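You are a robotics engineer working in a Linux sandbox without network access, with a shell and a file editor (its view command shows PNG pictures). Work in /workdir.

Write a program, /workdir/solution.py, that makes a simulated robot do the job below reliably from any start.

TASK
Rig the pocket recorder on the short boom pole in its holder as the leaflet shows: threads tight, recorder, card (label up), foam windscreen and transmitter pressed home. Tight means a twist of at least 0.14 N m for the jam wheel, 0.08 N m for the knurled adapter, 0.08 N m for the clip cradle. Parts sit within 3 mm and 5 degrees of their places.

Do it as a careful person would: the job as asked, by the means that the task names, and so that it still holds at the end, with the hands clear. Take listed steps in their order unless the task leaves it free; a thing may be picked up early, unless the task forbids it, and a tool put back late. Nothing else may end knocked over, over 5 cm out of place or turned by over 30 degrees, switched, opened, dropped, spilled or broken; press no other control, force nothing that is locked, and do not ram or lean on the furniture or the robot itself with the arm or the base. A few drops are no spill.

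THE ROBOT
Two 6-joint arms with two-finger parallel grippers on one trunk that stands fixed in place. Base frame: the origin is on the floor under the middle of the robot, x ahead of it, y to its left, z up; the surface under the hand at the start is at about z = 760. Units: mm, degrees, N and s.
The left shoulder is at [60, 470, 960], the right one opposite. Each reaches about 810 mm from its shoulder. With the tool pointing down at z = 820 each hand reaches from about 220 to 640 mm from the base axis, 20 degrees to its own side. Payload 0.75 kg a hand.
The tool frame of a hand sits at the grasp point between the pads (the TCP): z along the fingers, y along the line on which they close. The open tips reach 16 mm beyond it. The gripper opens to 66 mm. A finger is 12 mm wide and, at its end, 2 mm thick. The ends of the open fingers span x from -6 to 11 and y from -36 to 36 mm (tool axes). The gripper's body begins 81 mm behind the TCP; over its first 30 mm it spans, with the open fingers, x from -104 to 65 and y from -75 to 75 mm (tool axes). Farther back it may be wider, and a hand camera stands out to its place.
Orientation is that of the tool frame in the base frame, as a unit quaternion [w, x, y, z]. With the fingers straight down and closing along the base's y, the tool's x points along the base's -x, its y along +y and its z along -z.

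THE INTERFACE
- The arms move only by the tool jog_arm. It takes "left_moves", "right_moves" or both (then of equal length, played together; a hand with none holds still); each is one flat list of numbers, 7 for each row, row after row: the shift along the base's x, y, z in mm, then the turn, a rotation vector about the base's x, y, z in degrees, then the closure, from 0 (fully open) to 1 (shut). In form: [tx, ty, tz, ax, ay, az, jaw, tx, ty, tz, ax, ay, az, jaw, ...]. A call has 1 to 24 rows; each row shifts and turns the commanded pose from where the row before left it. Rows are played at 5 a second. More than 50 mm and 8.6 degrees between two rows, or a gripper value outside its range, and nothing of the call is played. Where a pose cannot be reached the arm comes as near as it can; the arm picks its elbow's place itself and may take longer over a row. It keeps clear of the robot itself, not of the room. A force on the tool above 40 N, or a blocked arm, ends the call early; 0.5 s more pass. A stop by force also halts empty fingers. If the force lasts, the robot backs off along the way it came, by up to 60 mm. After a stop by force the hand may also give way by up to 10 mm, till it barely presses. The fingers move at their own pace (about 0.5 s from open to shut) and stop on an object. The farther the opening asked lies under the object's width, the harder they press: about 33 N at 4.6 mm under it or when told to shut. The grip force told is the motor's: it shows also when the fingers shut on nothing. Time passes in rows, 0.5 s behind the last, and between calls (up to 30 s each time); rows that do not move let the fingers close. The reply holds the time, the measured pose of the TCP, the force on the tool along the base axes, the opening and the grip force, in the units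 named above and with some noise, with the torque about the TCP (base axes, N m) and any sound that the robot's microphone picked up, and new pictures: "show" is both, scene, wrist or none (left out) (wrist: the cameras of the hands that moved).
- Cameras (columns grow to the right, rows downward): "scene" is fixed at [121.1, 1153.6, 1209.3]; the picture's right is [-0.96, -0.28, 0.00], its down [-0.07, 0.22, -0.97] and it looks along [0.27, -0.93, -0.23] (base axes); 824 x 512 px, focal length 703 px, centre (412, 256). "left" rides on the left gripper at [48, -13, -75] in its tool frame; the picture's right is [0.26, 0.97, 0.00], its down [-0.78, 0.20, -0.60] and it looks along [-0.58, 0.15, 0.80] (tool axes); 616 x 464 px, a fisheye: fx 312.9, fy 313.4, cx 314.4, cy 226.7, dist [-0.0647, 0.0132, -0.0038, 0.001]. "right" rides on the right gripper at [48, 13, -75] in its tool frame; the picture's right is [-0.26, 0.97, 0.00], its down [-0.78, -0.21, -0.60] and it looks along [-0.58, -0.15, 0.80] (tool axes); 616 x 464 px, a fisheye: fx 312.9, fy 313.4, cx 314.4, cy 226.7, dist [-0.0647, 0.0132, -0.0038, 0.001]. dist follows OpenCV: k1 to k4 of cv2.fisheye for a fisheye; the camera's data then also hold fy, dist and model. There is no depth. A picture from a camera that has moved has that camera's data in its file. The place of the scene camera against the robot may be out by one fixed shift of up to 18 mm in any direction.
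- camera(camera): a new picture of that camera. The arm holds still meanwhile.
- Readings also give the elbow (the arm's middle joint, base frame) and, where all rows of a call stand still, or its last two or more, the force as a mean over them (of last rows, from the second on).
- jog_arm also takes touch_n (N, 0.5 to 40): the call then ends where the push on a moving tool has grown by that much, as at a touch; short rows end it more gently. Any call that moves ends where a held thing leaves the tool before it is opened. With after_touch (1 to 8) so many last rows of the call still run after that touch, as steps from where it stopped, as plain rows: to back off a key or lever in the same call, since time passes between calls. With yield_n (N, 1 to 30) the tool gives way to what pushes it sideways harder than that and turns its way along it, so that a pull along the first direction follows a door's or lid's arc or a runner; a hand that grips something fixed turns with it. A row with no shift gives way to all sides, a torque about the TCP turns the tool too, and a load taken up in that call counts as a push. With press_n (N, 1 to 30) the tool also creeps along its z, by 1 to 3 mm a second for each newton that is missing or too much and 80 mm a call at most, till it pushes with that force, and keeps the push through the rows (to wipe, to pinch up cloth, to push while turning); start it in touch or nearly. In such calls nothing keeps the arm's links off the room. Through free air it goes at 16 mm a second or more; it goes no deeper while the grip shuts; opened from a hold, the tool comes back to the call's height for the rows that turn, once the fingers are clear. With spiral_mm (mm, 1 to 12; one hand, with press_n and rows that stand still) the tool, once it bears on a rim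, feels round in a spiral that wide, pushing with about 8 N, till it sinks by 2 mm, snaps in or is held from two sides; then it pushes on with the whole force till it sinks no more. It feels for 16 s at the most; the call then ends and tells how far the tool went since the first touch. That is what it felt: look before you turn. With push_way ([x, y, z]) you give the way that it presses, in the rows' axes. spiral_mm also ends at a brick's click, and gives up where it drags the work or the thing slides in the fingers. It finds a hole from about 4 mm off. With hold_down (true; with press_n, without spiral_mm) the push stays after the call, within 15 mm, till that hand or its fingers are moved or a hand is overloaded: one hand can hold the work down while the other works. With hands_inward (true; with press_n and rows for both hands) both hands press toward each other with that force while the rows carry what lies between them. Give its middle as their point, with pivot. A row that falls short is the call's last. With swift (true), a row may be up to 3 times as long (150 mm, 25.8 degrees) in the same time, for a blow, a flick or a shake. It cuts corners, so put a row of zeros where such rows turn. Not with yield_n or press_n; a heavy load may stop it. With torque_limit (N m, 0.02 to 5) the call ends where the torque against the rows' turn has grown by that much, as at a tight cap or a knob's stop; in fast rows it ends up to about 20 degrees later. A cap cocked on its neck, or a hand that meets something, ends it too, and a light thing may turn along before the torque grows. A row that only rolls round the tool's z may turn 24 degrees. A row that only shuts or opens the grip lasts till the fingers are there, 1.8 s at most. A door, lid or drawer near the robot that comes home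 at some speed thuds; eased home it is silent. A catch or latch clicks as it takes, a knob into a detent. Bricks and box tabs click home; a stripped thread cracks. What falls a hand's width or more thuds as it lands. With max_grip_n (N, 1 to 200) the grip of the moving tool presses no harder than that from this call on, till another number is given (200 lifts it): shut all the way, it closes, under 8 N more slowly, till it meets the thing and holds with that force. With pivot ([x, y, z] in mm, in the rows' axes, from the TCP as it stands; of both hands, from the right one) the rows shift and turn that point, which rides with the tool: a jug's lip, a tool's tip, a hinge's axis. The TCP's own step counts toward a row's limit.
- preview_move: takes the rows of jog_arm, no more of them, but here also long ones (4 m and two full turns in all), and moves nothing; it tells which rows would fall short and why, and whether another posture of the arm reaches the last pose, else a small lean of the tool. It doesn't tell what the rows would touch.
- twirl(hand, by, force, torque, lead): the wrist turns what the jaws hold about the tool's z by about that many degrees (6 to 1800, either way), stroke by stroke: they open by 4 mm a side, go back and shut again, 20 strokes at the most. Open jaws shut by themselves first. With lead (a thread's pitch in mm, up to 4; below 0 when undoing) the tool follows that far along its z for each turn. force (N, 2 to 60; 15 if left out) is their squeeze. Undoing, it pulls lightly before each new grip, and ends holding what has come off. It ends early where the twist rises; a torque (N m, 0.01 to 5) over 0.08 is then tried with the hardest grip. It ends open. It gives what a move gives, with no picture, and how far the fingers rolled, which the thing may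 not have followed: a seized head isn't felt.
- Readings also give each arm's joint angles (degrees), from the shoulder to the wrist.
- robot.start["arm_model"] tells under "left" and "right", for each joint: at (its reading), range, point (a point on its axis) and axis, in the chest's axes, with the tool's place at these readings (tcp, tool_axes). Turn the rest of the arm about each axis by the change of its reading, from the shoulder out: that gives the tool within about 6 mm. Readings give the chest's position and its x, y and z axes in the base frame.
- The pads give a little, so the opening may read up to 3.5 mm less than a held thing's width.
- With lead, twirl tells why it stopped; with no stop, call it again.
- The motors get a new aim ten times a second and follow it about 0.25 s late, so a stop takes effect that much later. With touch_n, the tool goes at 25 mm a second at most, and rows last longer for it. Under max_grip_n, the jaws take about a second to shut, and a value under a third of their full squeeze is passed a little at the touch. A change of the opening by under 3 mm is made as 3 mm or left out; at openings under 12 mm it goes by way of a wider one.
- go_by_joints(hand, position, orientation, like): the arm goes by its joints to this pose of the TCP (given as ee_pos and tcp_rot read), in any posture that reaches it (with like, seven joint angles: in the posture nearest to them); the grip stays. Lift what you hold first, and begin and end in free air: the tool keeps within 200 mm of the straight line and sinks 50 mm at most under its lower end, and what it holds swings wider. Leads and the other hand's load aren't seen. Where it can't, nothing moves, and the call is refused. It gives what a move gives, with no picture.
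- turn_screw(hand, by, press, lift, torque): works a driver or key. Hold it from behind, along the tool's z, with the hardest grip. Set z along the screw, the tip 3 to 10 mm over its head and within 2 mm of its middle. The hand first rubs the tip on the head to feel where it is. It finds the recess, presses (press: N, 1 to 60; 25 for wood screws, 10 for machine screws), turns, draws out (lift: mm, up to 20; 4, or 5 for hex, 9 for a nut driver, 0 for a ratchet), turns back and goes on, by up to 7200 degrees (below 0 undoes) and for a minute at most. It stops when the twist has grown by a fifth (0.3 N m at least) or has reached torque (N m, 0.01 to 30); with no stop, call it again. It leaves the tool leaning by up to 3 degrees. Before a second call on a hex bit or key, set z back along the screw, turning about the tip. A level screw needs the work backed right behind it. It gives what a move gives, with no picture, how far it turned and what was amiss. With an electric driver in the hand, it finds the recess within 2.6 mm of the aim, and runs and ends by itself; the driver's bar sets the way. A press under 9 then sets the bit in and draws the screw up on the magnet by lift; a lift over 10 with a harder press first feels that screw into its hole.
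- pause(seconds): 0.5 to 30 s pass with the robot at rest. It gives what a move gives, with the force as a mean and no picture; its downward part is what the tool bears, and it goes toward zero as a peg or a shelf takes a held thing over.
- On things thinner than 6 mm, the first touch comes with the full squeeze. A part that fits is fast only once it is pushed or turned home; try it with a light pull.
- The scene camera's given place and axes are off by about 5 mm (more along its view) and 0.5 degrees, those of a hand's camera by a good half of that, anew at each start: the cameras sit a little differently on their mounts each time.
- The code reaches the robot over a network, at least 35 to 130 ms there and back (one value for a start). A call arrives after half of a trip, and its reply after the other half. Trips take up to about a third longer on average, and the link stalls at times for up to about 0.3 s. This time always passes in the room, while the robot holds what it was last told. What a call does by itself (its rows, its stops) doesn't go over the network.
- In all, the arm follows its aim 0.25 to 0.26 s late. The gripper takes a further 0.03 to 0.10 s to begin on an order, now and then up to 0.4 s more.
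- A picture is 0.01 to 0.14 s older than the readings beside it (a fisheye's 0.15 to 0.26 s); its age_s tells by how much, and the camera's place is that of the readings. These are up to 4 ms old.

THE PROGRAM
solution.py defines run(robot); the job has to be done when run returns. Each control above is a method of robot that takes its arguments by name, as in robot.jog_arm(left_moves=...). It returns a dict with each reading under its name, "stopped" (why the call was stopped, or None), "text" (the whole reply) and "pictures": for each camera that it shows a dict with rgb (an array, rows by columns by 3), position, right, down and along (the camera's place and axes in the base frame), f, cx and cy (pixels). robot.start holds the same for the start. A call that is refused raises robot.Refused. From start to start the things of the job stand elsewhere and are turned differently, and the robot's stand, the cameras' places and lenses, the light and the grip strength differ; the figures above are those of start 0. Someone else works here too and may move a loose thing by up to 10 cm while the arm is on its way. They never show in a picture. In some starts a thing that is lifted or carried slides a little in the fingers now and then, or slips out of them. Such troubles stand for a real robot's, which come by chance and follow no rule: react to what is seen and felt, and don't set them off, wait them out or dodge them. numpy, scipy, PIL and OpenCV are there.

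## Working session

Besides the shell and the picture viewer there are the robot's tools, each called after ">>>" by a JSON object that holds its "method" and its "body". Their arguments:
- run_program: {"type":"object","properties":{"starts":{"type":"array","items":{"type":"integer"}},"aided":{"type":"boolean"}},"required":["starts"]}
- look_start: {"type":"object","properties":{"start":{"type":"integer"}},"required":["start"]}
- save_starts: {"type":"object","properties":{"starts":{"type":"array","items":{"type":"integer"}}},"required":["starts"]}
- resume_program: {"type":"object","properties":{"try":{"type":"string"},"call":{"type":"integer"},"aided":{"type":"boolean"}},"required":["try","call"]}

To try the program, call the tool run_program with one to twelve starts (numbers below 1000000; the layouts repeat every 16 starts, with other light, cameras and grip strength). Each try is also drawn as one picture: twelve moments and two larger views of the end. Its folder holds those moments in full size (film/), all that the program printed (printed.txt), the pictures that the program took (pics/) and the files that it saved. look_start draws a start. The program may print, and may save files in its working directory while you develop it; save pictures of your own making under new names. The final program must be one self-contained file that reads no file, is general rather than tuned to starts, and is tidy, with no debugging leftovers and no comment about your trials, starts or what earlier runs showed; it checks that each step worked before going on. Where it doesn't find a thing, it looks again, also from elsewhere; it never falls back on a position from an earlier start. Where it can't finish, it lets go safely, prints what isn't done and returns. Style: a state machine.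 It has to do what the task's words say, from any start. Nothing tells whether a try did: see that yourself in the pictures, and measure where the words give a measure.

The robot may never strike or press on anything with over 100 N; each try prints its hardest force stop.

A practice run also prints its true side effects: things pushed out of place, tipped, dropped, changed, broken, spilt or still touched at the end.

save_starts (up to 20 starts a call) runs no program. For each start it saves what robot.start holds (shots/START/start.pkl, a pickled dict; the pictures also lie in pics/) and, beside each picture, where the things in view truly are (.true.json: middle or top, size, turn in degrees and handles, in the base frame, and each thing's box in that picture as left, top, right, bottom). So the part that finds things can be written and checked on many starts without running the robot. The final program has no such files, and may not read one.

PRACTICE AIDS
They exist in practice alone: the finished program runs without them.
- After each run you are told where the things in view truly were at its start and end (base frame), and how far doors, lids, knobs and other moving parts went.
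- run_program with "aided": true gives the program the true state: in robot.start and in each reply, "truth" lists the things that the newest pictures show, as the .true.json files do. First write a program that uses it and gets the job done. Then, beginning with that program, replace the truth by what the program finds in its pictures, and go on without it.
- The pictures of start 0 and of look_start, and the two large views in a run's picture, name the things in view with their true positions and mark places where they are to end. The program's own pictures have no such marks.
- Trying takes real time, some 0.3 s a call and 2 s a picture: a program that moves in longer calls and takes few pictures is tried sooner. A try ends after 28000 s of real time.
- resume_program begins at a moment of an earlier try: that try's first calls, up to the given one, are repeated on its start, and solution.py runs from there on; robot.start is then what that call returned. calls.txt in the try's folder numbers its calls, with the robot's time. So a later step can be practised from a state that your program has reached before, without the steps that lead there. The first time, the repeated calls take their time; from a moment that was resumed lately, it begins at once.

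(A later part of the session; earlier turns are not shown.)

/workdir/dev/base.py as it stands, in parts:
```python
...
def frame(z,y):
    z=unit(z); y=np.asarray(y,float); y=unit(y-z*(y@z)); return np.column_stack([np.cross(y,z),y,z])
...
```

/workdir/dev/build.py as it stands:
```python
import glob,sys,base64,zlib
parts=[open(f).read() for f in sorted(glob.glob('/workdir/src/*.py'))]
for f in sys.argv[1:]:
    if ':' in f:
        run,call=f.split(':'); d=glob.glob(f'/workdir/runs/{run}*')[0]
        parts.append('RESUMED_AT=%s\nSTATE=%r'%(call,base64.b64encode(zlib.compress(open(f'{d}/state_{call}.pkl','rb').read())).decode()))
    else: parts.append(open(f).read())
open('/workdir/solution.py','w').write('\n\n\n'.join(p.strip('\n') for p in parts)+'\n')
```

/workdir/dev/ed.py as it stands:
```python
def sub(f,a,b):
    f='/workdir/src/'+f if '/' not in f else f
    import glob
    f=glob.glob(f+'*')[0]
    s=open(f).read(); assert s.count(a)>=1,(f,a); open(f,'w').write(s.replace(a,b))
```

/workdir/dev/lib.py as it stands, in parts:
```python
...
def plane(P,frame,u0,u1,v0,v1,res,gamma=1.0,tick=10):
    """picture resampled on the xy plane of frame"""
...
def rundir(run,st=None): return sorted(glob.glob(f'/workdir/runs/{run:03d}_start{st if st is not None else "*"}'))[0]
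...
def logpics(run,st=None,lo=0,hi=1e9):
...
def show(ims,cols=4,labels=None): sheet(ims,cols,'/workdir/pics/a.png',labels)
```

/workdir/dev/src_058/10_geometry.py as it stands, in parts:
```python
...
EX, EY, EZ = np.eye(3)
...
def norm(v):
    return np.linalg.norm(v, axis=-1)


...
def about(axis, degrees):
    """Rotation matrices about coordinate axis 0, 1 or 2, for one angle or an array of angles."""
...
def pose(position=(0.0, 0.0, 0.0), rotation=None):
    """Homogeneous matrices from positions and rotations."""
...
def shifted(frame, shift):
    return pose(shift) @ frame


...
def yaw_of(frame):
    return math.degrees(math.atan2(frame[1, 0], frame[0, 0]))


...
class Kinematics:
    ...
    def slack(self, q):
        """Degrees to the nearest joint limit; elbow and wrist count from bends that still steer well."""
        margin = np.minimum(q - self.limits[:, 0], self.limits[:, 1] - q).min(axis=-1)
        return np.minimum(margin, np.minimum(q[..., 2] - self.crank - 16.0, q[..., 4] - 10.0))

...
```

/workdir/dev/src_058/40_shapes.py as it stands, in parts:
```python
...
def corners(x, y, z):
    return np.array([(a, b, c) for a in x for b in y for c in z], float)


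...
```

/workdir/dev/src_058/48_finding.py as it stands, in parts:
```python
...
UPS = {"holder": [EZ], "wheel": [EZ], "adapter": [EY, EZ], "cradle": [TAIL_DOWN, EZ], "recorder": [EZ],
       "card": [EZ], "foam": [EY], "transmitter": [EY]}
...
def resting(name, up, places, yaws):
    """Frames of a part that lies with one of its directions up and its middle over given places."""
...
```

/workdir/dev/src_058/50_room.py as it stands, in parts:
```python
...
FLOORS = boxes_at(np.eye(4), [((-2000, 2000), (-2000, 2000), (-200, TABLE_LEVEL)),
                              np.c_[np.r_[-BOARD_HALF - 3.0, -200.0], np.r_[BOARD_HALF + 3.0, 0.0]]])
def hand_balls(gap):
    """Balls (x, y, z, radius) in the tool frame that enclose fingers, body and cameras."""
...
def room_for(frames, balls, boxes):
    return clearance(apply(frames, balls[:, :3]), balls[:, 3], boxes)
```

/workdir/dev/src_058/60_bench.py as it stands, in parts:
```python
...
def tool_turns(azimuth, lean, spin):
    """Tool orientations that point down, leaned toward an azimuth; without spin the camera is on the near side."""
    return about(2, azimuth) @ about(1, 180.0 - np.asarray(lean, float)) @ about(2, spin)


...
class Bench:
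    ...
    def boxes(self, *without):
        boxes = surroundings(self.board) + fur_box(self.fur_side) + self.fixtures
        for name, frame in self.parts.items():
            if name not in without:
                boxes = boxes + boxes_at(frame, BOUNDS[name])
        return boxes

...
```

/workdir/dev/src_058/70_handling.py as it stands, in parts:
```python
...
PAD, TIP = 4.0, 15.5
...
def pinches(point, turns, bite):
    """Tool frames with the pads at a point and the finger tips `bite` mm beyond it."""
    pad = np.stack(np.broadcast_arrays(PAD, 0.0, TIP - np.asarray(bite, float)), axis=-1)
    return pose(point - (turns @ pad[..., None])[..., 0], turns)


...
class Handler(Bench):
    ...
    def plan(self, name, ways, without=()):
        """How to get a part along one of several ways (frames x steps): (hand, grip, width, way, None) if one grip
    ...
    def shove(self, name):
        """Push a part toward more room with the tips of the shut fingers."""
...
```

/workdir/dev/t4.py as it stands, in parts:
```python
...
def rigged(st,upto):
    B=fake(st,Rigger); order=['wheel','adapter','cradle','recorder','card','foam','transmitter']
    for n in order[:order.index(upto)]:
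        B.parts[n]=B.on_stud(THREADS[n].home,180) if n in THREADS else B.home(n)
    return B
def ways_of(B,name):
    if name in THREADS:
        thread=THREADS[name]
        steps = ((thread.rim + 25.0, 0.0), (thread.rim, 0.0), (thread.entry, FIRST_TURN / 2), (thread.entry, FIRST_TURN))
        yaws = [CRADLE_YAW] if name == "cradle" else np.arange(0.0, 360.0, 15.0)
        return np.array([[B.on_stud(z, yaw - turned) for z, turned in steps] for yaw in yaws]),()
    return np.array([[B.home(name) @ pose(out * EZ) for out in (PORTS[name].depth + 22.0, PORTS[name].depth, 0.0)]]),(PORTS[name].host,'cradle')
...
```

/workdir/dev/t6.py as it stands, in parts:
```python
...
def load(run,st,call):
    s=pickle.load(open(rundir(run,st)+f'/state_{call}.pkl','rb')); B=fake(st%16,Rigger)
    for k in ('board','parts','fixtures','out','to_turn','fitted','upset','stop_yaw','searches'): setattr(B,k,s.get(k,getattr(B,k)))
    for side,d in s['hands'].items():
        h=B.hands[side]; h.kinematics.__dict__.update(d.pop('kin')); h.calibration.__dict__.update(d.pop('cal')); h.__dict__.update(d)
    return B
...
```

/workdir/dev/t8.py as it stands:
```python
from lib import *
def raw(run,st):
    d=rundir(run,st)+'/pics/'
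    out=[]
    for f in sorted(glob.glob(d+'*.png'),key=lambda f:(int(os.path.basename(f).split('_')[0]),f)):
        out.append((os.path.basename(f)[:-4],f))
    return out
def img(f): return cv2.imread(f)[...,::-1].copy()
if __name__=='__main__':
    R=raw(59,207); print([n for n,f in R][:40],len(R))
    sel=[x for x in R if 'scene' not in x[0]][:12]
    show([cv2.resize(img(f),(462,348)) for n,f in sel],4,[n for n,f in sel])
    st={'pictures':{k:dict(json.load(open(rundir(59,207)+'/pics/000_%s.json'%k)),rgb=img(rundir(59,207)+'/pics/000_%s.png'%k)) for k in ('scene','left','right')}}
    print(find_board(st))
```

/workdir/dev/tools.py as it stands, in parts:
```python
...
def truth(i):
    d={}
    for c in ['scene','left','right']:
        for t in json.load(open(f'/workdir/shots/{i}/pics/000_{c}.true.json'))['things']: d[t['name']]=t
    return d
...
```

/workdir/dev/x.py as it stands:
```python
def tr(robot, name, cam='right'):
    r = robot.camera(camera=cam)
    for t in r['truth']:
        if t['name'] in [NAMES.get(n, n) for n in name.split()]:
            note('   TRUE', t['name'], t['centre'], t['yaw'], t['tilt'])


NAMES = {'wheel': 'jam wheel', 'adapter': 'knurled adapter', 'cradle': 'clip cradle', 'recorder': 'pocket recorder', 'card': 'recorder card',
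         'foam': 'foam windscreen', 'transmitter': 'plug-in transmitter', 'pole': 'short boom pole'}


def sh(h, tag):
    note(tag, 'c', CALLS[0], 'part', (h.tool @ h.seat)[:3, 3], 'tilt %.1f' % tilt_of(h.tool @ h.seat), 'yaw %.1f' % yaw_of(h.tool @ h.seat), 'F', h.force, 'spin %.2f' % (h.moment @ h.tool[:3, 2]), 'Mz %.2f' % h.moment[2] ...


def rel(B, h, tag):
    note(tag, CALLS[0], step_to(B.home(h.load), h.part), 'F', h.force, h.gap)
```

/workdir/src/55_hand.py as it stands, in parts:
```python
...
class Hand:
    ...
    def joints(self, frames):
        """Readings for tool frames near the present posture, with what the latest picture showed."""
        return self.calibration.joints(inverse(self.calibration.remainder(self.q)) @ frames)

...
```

View /workdir/pics/a.png

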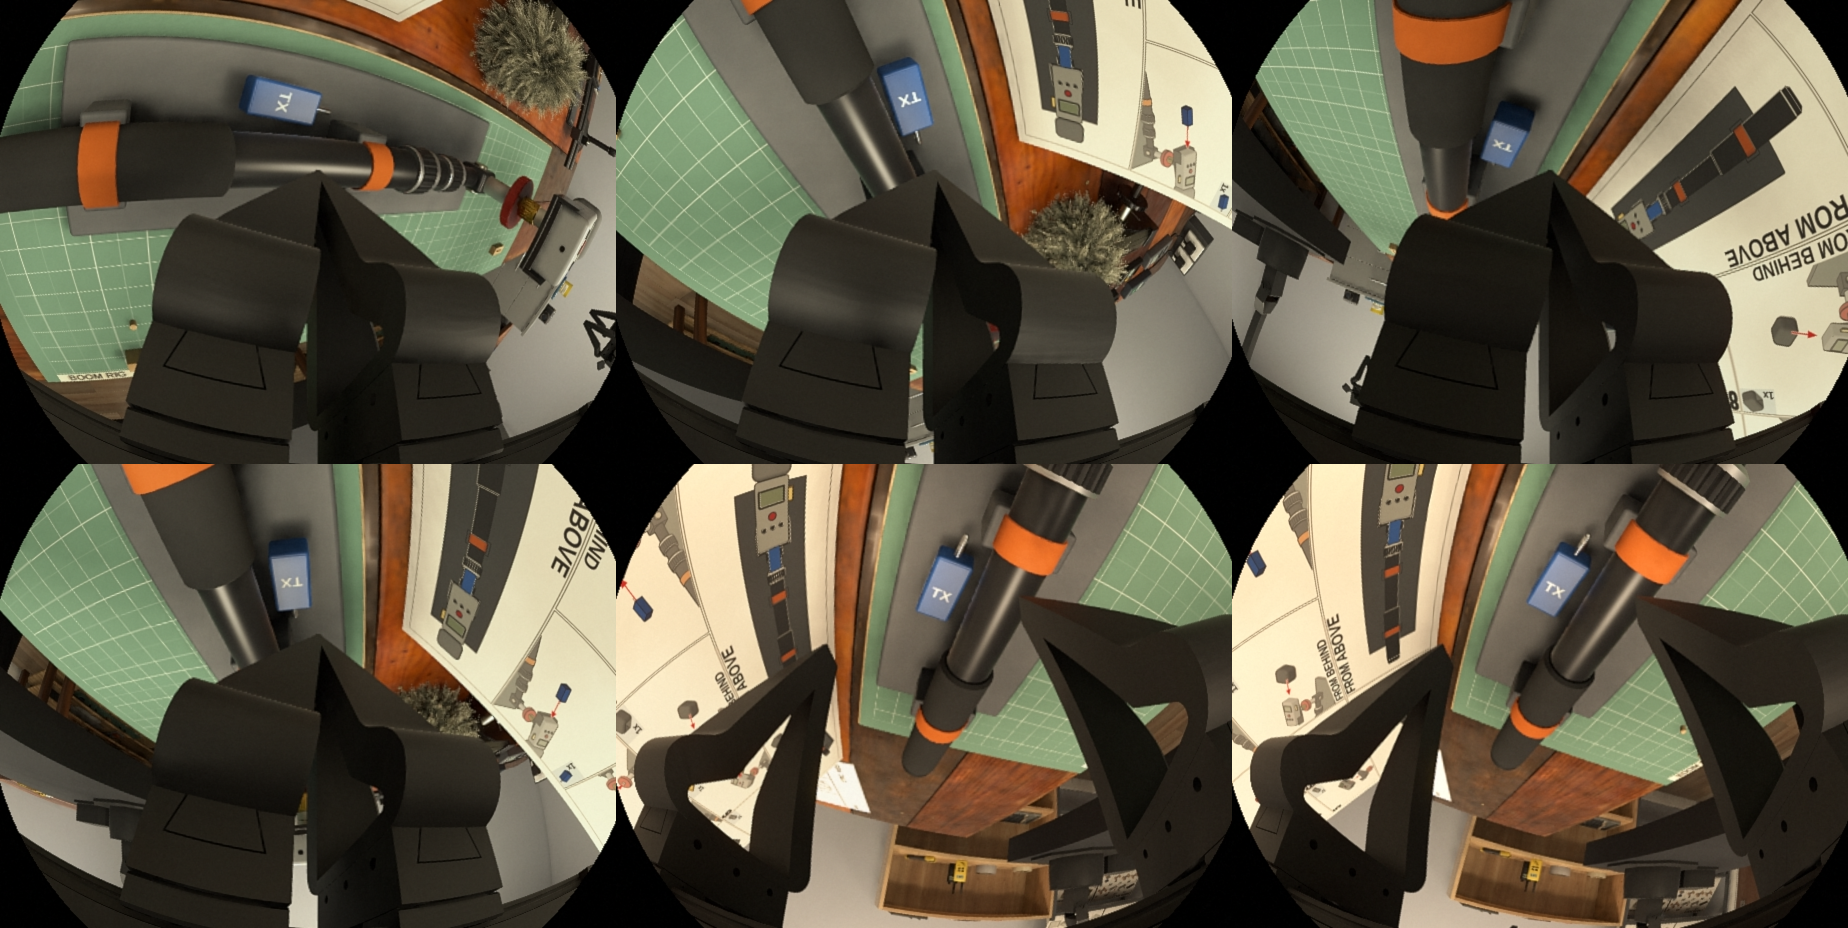

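```bash
cd /workdir/dev; cat > v8.py <<'EOF'
from t8 import *
L=[P for P in logpics(58,111,0,140) if P.located]
S=pickle.load(open(sorted(glob.glob(rundir(58,111)+'/state_*.pkl'),key=os.path.getmtime)[1],'rb')); H=S['parts']['holder']; print(H[:3,3],yaw_of(H))
for i,P in enumerate(L): print(i,P.frame[:3,3])
ims=[]
# plan view at pole height: u = holder y, v = -holder x
top=H@pose((0,0,42.5),about(2,90.))
side=H@pose((0,0,0),np.column_stack([EY,EZ,EX]))
best=sorted(L,key=lambda P:norm(P.frame[:2,3]-(75,150)))[:2]
for P in best: ims.append(plane(P,top,-40,400,-50,50,0.3,0.6,20))
for P in sorted(L,key=lambda P:abs(P.frame[1,3]-170)*0.5+P.frame[0,3])[:2]: print(P.frame[:3,3]); ims.append(plane(P,side,-40,400,-20,80,0.3,0.6,20))
show(ims,1)
EOF
python v8.py
```

```text
[75.72  0.38  1.11] 0.1544730711075207
0 [-54.8  294.84 263.46]
1 [ 32.63 477.43 236.6 ]
2 [-138.    341.66  240.3 ]
3 [ 46.57 313.35 244.06]
4 [-141.82  176.24  243.68]
5 [ 39.08 176.18 247.67]
6 [-109.38 -347.64  261.73]
7 [ 102.93 -431.1   242.03]
8 [ -19.78 -160.77  239.9 ]
9 [ 27.02  -9.92 226.51]
10 [-139.23   53.29  232.13]
11 [ 73.56  24.01 241.75]
12 [ 14.53  95.53 177.62]
13 [-37.66   3.57 177.47]
14 [-116.35   -9.31  154.86]
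15 [ 31.49 -97.04 157.91]
16 [-20.2    7.43 140.44]
17 [-17.44   7.37 127.17]
18 [ 29.34  12.49 208.24]
19 [ 32.29  15.23 191.18]
20 [ 31.94  15.47 188.8 ]
21 [ 65.15  46.34 183.21]
22 [-19.23  81.25 183.08]
23 [-32.7  -59.85 181.92]
24 [122.79 -12.05 219.01]
[-141.82  176.24  243.68]
[-139.23   53.29  232.13]
```

View /workdir/pics/a.png

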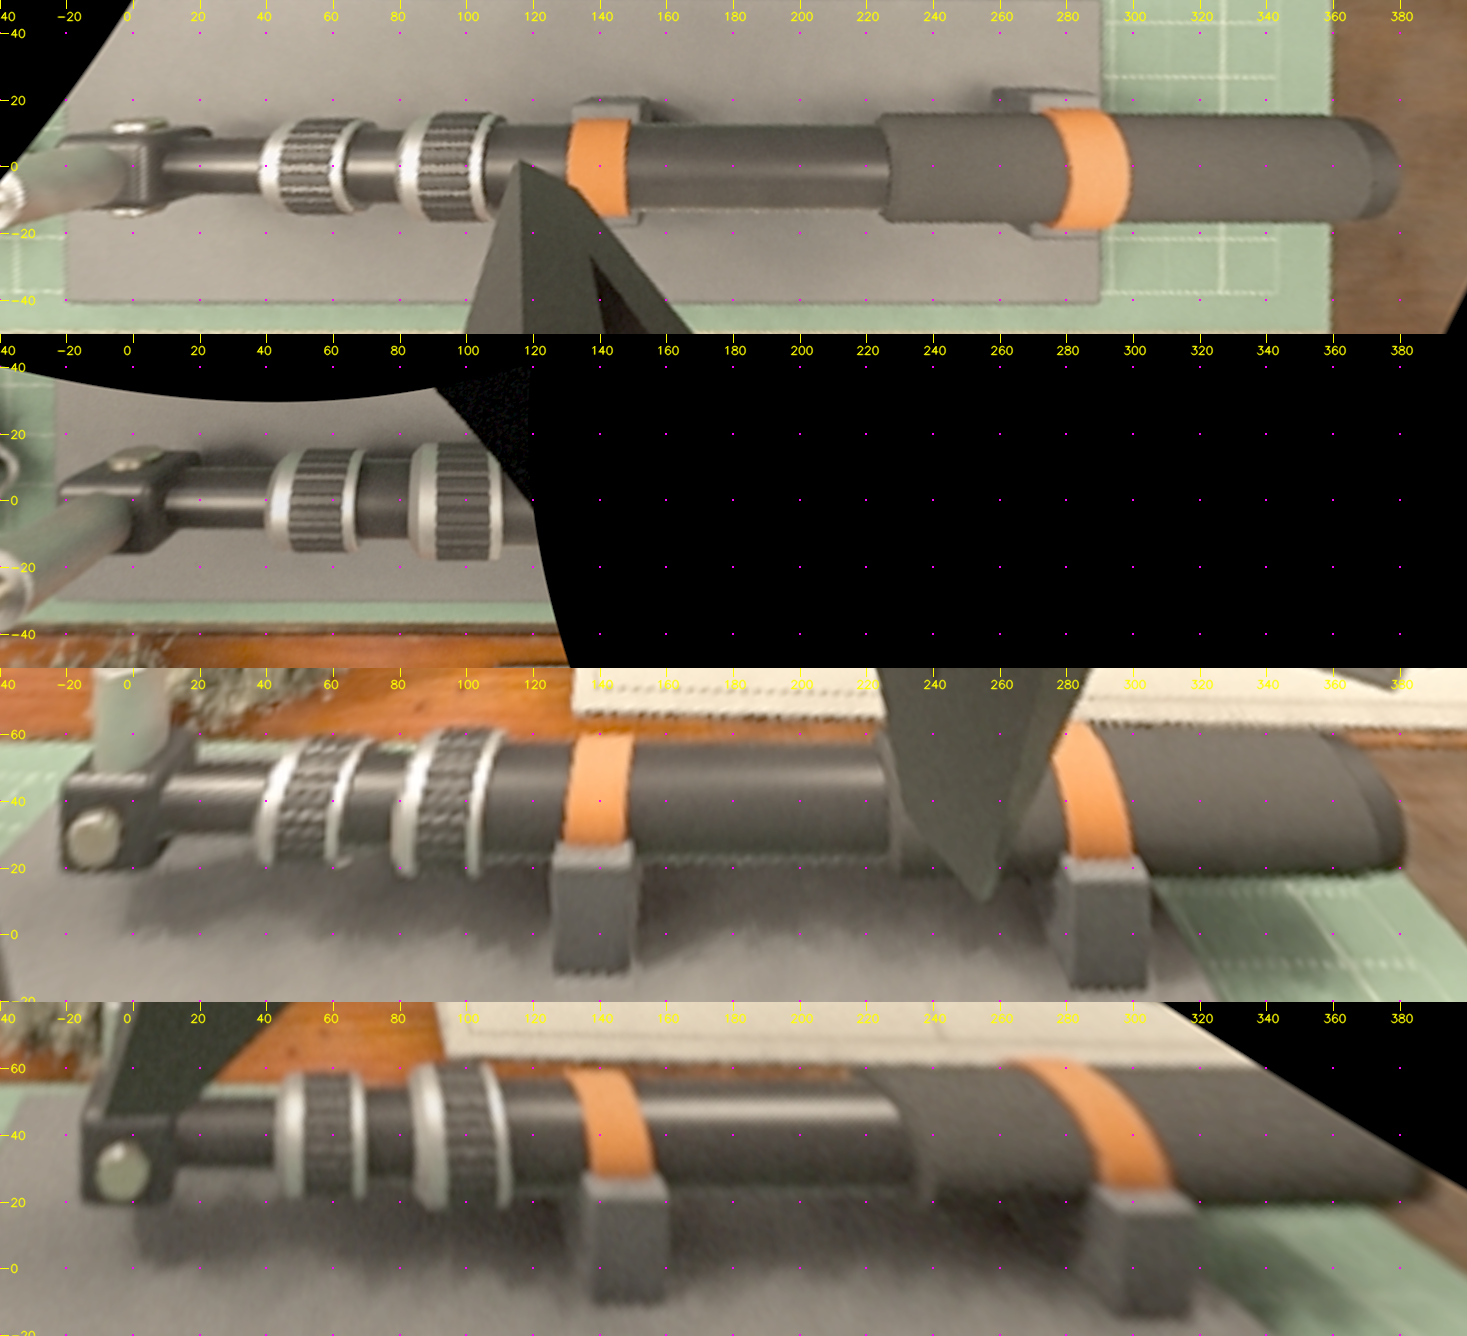

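```bash
cd /workdir/dev; grep -n "half\b" ../src/*.py | grep -v "^../src/50" | head; grep -n "def move_stud" -A12 ../src/80_rigging.py; cat > f1.py <<'EOF'
from t4 import *
class Go(Exception): pass
def note(*a):
    if a[0]=='shove': LAST[:]=a
LAST=[]
import lib; lib.note=note
def verdict(B,name):
    ways,without=ways_of(B,name)
    p=B.plan(name,ways,without)
    if p is not None: return 'G'+p[0].side[0]
    def stop(*a,**k): raise Go()
    B.travel=stop
    try: B.shove(name)
    except Go: return 's%s%+d'%(LAST[2][0],round(math.degrees(math.atan2(LAST[3][1],LAST[3][0]))))
    except Trouble: return '--'
if __name__=='__main__':
  name=sys.argv[1]
  for st in map(int,sys.argv[2:]):
    t=time.time(); print('layout',st,truth(st)['work board']['centre'])
    for y in (10,70,183,240):
        out=[]
        for x,yaw in ((25,0),(33,0),(45,0),(40,45),(45,90),(-25,0),(-40,90)):
            B=rigged(st,name); B.upset.add(name)
            B.parts[name]=shifted(resting(name,UPS[name][0] if name!='card' else EY,(75.3+x,y),yaw),8*EZ)
            out.append(verdict(B,name))
        print(y,out)
    print(time.time()-t)
EOF
python f1.py transmitter 12 0
```

```text
../src/48_finding.py:46:    """A part's frame after half a turn of its body about one of its own axes."""
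41:    def move_stud(self, place):
42-        shift = np.r_[place[:2], 0.0] - self.on_stud(0.0)[:3, 3]
43-        for name in ("holder", "stud", *self.to_turn):
44-            self.parts[name] = shifted(self.parts[name], shift)
45-
46-    def fit_stack(self, pictures, below, covers=()):
47-        """A fit of the stud with the parts that are tight on it."""
48-        pieces = SHAPES["stud"][1::2] if "adapter" in below else SHAPES["stud"]
49-        for name in below:
50-            pieces = pieces + moved(SHAPES[name], pose(THREADS[name].home * EZ))
51-        return self.fit_near(pictures, pieces, self.on_stud(0.0), loose((3.0, 3.0, 0.5), (0.1, 0.1, 0.5)), covers)
52-
53-    def measure_stud(self, below):
layout 12 [413.0, -200.0, 773.0]
10 ['--', '--', '--', '--', '--', 'sr+90', 'Gr']
70 ['--', '--', '--', '--', '--', 'sr+90', 'Gr']
183 ['--', '--', '--', '--', '--', 'sr+90', 'Gr']
240 ['--', '--', '--', '--', '--', 'sl+90', 'Gl']
89.40932583808899
layout 0 [463.0, -100.0, 773.0]
10 ['--', '--', '--', '--', '--', 'sr+90', 'Gr']
70 ['--', '--', '--', '--', '--', 'sr+90', 'Gr']
183 ['--', '--', '--', '--', '--', 'sl+90', 'Gl']
240 ['--', '--', '--', '--', '--', 'sl+90', 'Gl']
81.50085043907166
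```

```bash
cd /workdir/dev; cat > e.py <<'EOF'
from ed import sub
sub('50','''          "holder": [((-55, 55), (-54, 310), (0, 6.6)), ((-17, 17), (-14, 120), (0, 59)), ((-22, 22), (120, 376), (0, 62))],
''','''          "holder": [((-55, 55), (-54, 310), (0, 6.6)), ((-14, 14), (-14, 14), (28, 57)), ((-19, 19), (129, 152), (0, 44)),
                     ((-23, 23), (272, 297), (0, 44)), ((0, 0), (10, 230), (42.5, 42.5), 13.5),
                     ((0, 0), (48, 100), (42.5, 42.5), 17.0), ((0, 0), (230, 368), (42.5, 42.5), 18.0)],
''')
sub('50','''    """Boxes as (frame of the middle, half sizes)."""
    return [(frame @ pose(np.mean(span, axis=1)), np.ptp(span, axis=1) / 2.0) for span in spans]''','''    """Boxes as (frame of the middle, half sizes, padding), from three ranges each and perhaps a rounded padding."""
    return [(frame @ pose(np.mean(span[:3], axis=1)), np.ptp(span[:3], axis=1) / 2.0, sum(span[3:])) for span in spans]''')
sub('50','''    for frame, half in boxes:''','''    for frame, half, padding in boxes:''')
sub('50','''least = np.minimum(least, gap)''','''least = np.minimum(least, gap - padding)''')
EOF
python e.py; cat > f2.py <<'EOF'
from t4 import *
for st in (12,0,10,3):
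    B=rigged(st,'transmitter'); del B.parts['transmitter']
    az,le,sp=corners(np.arange(0,360,10),np.arange(0,81,5),np.arange(0,360,30)).T; turns=tool_turns(az,le,sp)
    balls=hand_balls(0.0); balls[:, 3] += np.clip((TIP - balls[:, 2] - 10.0) / 12.0, 0.0, 6.0)
    print('layout',st,B.board)
    for y in (10,70,183,240):
        out=[]
        for x in (20,30,45,60):
            tools=pinches((75.3+x,y,14.),turns,0.0); best=(-99,)
            for h in B.hands.values():
                q=h.calibration.joints(tools); ok=np.flatnonzero(h.kinematics.slack(q)>3)
                if len(ok):
                    room=room_for(tools[ok],balls,B.boxes()+FLOORS); i=room.argmax()
                    best=max(best,(round(float(room[i]),1),h.side[0],int(az[ok[i]]),int(le[ok[i]]),int(sp[ok[i]]),int((room>1.5).sum())))
            out.append(best)
        print(y,out)
EOF
python f2.py
```

```text
layout 12 [ 413. -200.  771.]
10 [(-10.8, 'r', 80, 65, 300, 0), (-10.9, 'r', 60, 65, 300, 0), (-10.9, 'r', 60, 65, 300, 0), (-9.7, 'r', 60, 65, 300, 0)]
70 [(-11.7, 'r', 260, 10, 240, 0), (-11.4, 'r', 300, 15, 270, 0), (-7.1, 'r', 290, 15, 90, 0), (-3.1, 'r', 310, 25, 180, 0)]
183 [(-5.6, 'r', 100, 25, 90, 0), (0.5, 'r', 100, 30, 60, 0), (5.0, 'r', 90, 25, 330, 21), (7.8, 'r', 50, 20, 300, 66)]
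240 [(-9.0, 'l', 250, 25, 270, 0), (-3.3, 'l', 270, 15, 270, 0), (3.8, 'l', 270, 20, 0, 23), (7.8, 'l', 270, 25, 30, 110)]
layout 0 [ 463. -100.  771.]
10 [(-11.5, 'r', 70, 60, 240, 0), (-10.9, 'r', 60, 65, 300, 0), (-10.9, 'r', 60, 65, 300, 0), (-9.7, 'r', 60, 65, 300, 0)]
70 [(-15.5, 'r', 0, 35, 90, 0), (-16.7, 'r', 0, 45, 90, 0), (-14.2, 'l', 310, 40, 330, 0), (-15.8, 'l', 320, 45, 330, 0)]
183 [(-7.4, 'l', 260, 35, 300, 0), (-0.9, 'l', 270, 25, 300, 0), (4.9, 'l', 280, 25, 330, 19), (7.8, 'l', 310, 20, 60, 93)]
240 [(-9.0, 'l', 250, 25, 270, 0), (-1.3, 'l', 250, 30, 300, 0), (5.4, 'l', 260, 15, 90, 59), (8.1, 'l', 270, 20, 30, 230)]
layout 10 [ 363. -150.  771.]
10 [(-10.8, 'r', 80, 65, 300, 0), (-10.9, 'r', 60, 65, 300, 0), (-10.9, 'r', 60, 65, 300, 0), (-9.7, 'r', 60, 65, 300, 0)]
70 [(-11.7, 'r', 260, 10, 240, 0), (-7.2, 'l', 280, 30, 300, 0), (-1.0, 'l', 270, 40, 30, 0), (2.6, 'l', 290, 35, 210, 1)]
183 [(-1.6, 'l', 230, 35, 0, 0), (5.2, 'l', 230, 20, 60, 34), (7.1, 'l', 260, 5, 90, 330), (8.1, 'l', 270, 15, 30, 375)]
240 [(-3.4, 'l', 200, 25, 30, 0), (2.2, 'l', 210, 20, 30, 4), (7.1, 'l', 150, 5, 90, 680), (8.1, 'l', 270, 15, 30, 830)]
layout 3 [ 413. -150.  771.]
10 [(-10.8, 'r', 80, 65, 300, 0), (-10.9, 'r', 60, 65, 300, 0), (-10.9, 'r', 60, 65, 300, 0), (-9.7, 'r', 60, 65, 300, 0)]
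70 [(-15.5, 'r', 0, 35, 90, 0), (-16.7, 'r', 0, 45, 90, 0), (-14.2, 'l', 310, 40, 330, 0), (-11.1, 'r', 330, 30, 180, 0)]
183 [(-4.8, 'l', 250, 35, 300, 0), (0.8, 'l', 260, 25, 300, 0), (6.7, 'l', 260, 25, 90, 66), (7.8, 'l', 310, 20, 60, 128)]
240 [(-5.7, 'l', 230, 30, 60, 0), (0.7, 'l', 230, 20, 60, 0), (6.8, 'l', 250, 15, 90, 151), (8.1, 'l', 270, 15, 30, 321)]
```

```bash
cd /workdir/dev; python f1.py transmitter 12; python build.py rec.py x.py
```

```text
layout 12 [413.0, -200.0, 773.0]
10 ['--', '--', '--', '--', '--', 'sr+90', 'Gr']
70 ['--', '--', '--', '--', '--', 'sr+90', 'Gr']
183 ['--', '--', '--', '--', '--', 'sr+90', 'Gr']
240 ['--', '--', '--', '--', '--', 'sl+105', 'Gl']
86.53253054618835
```

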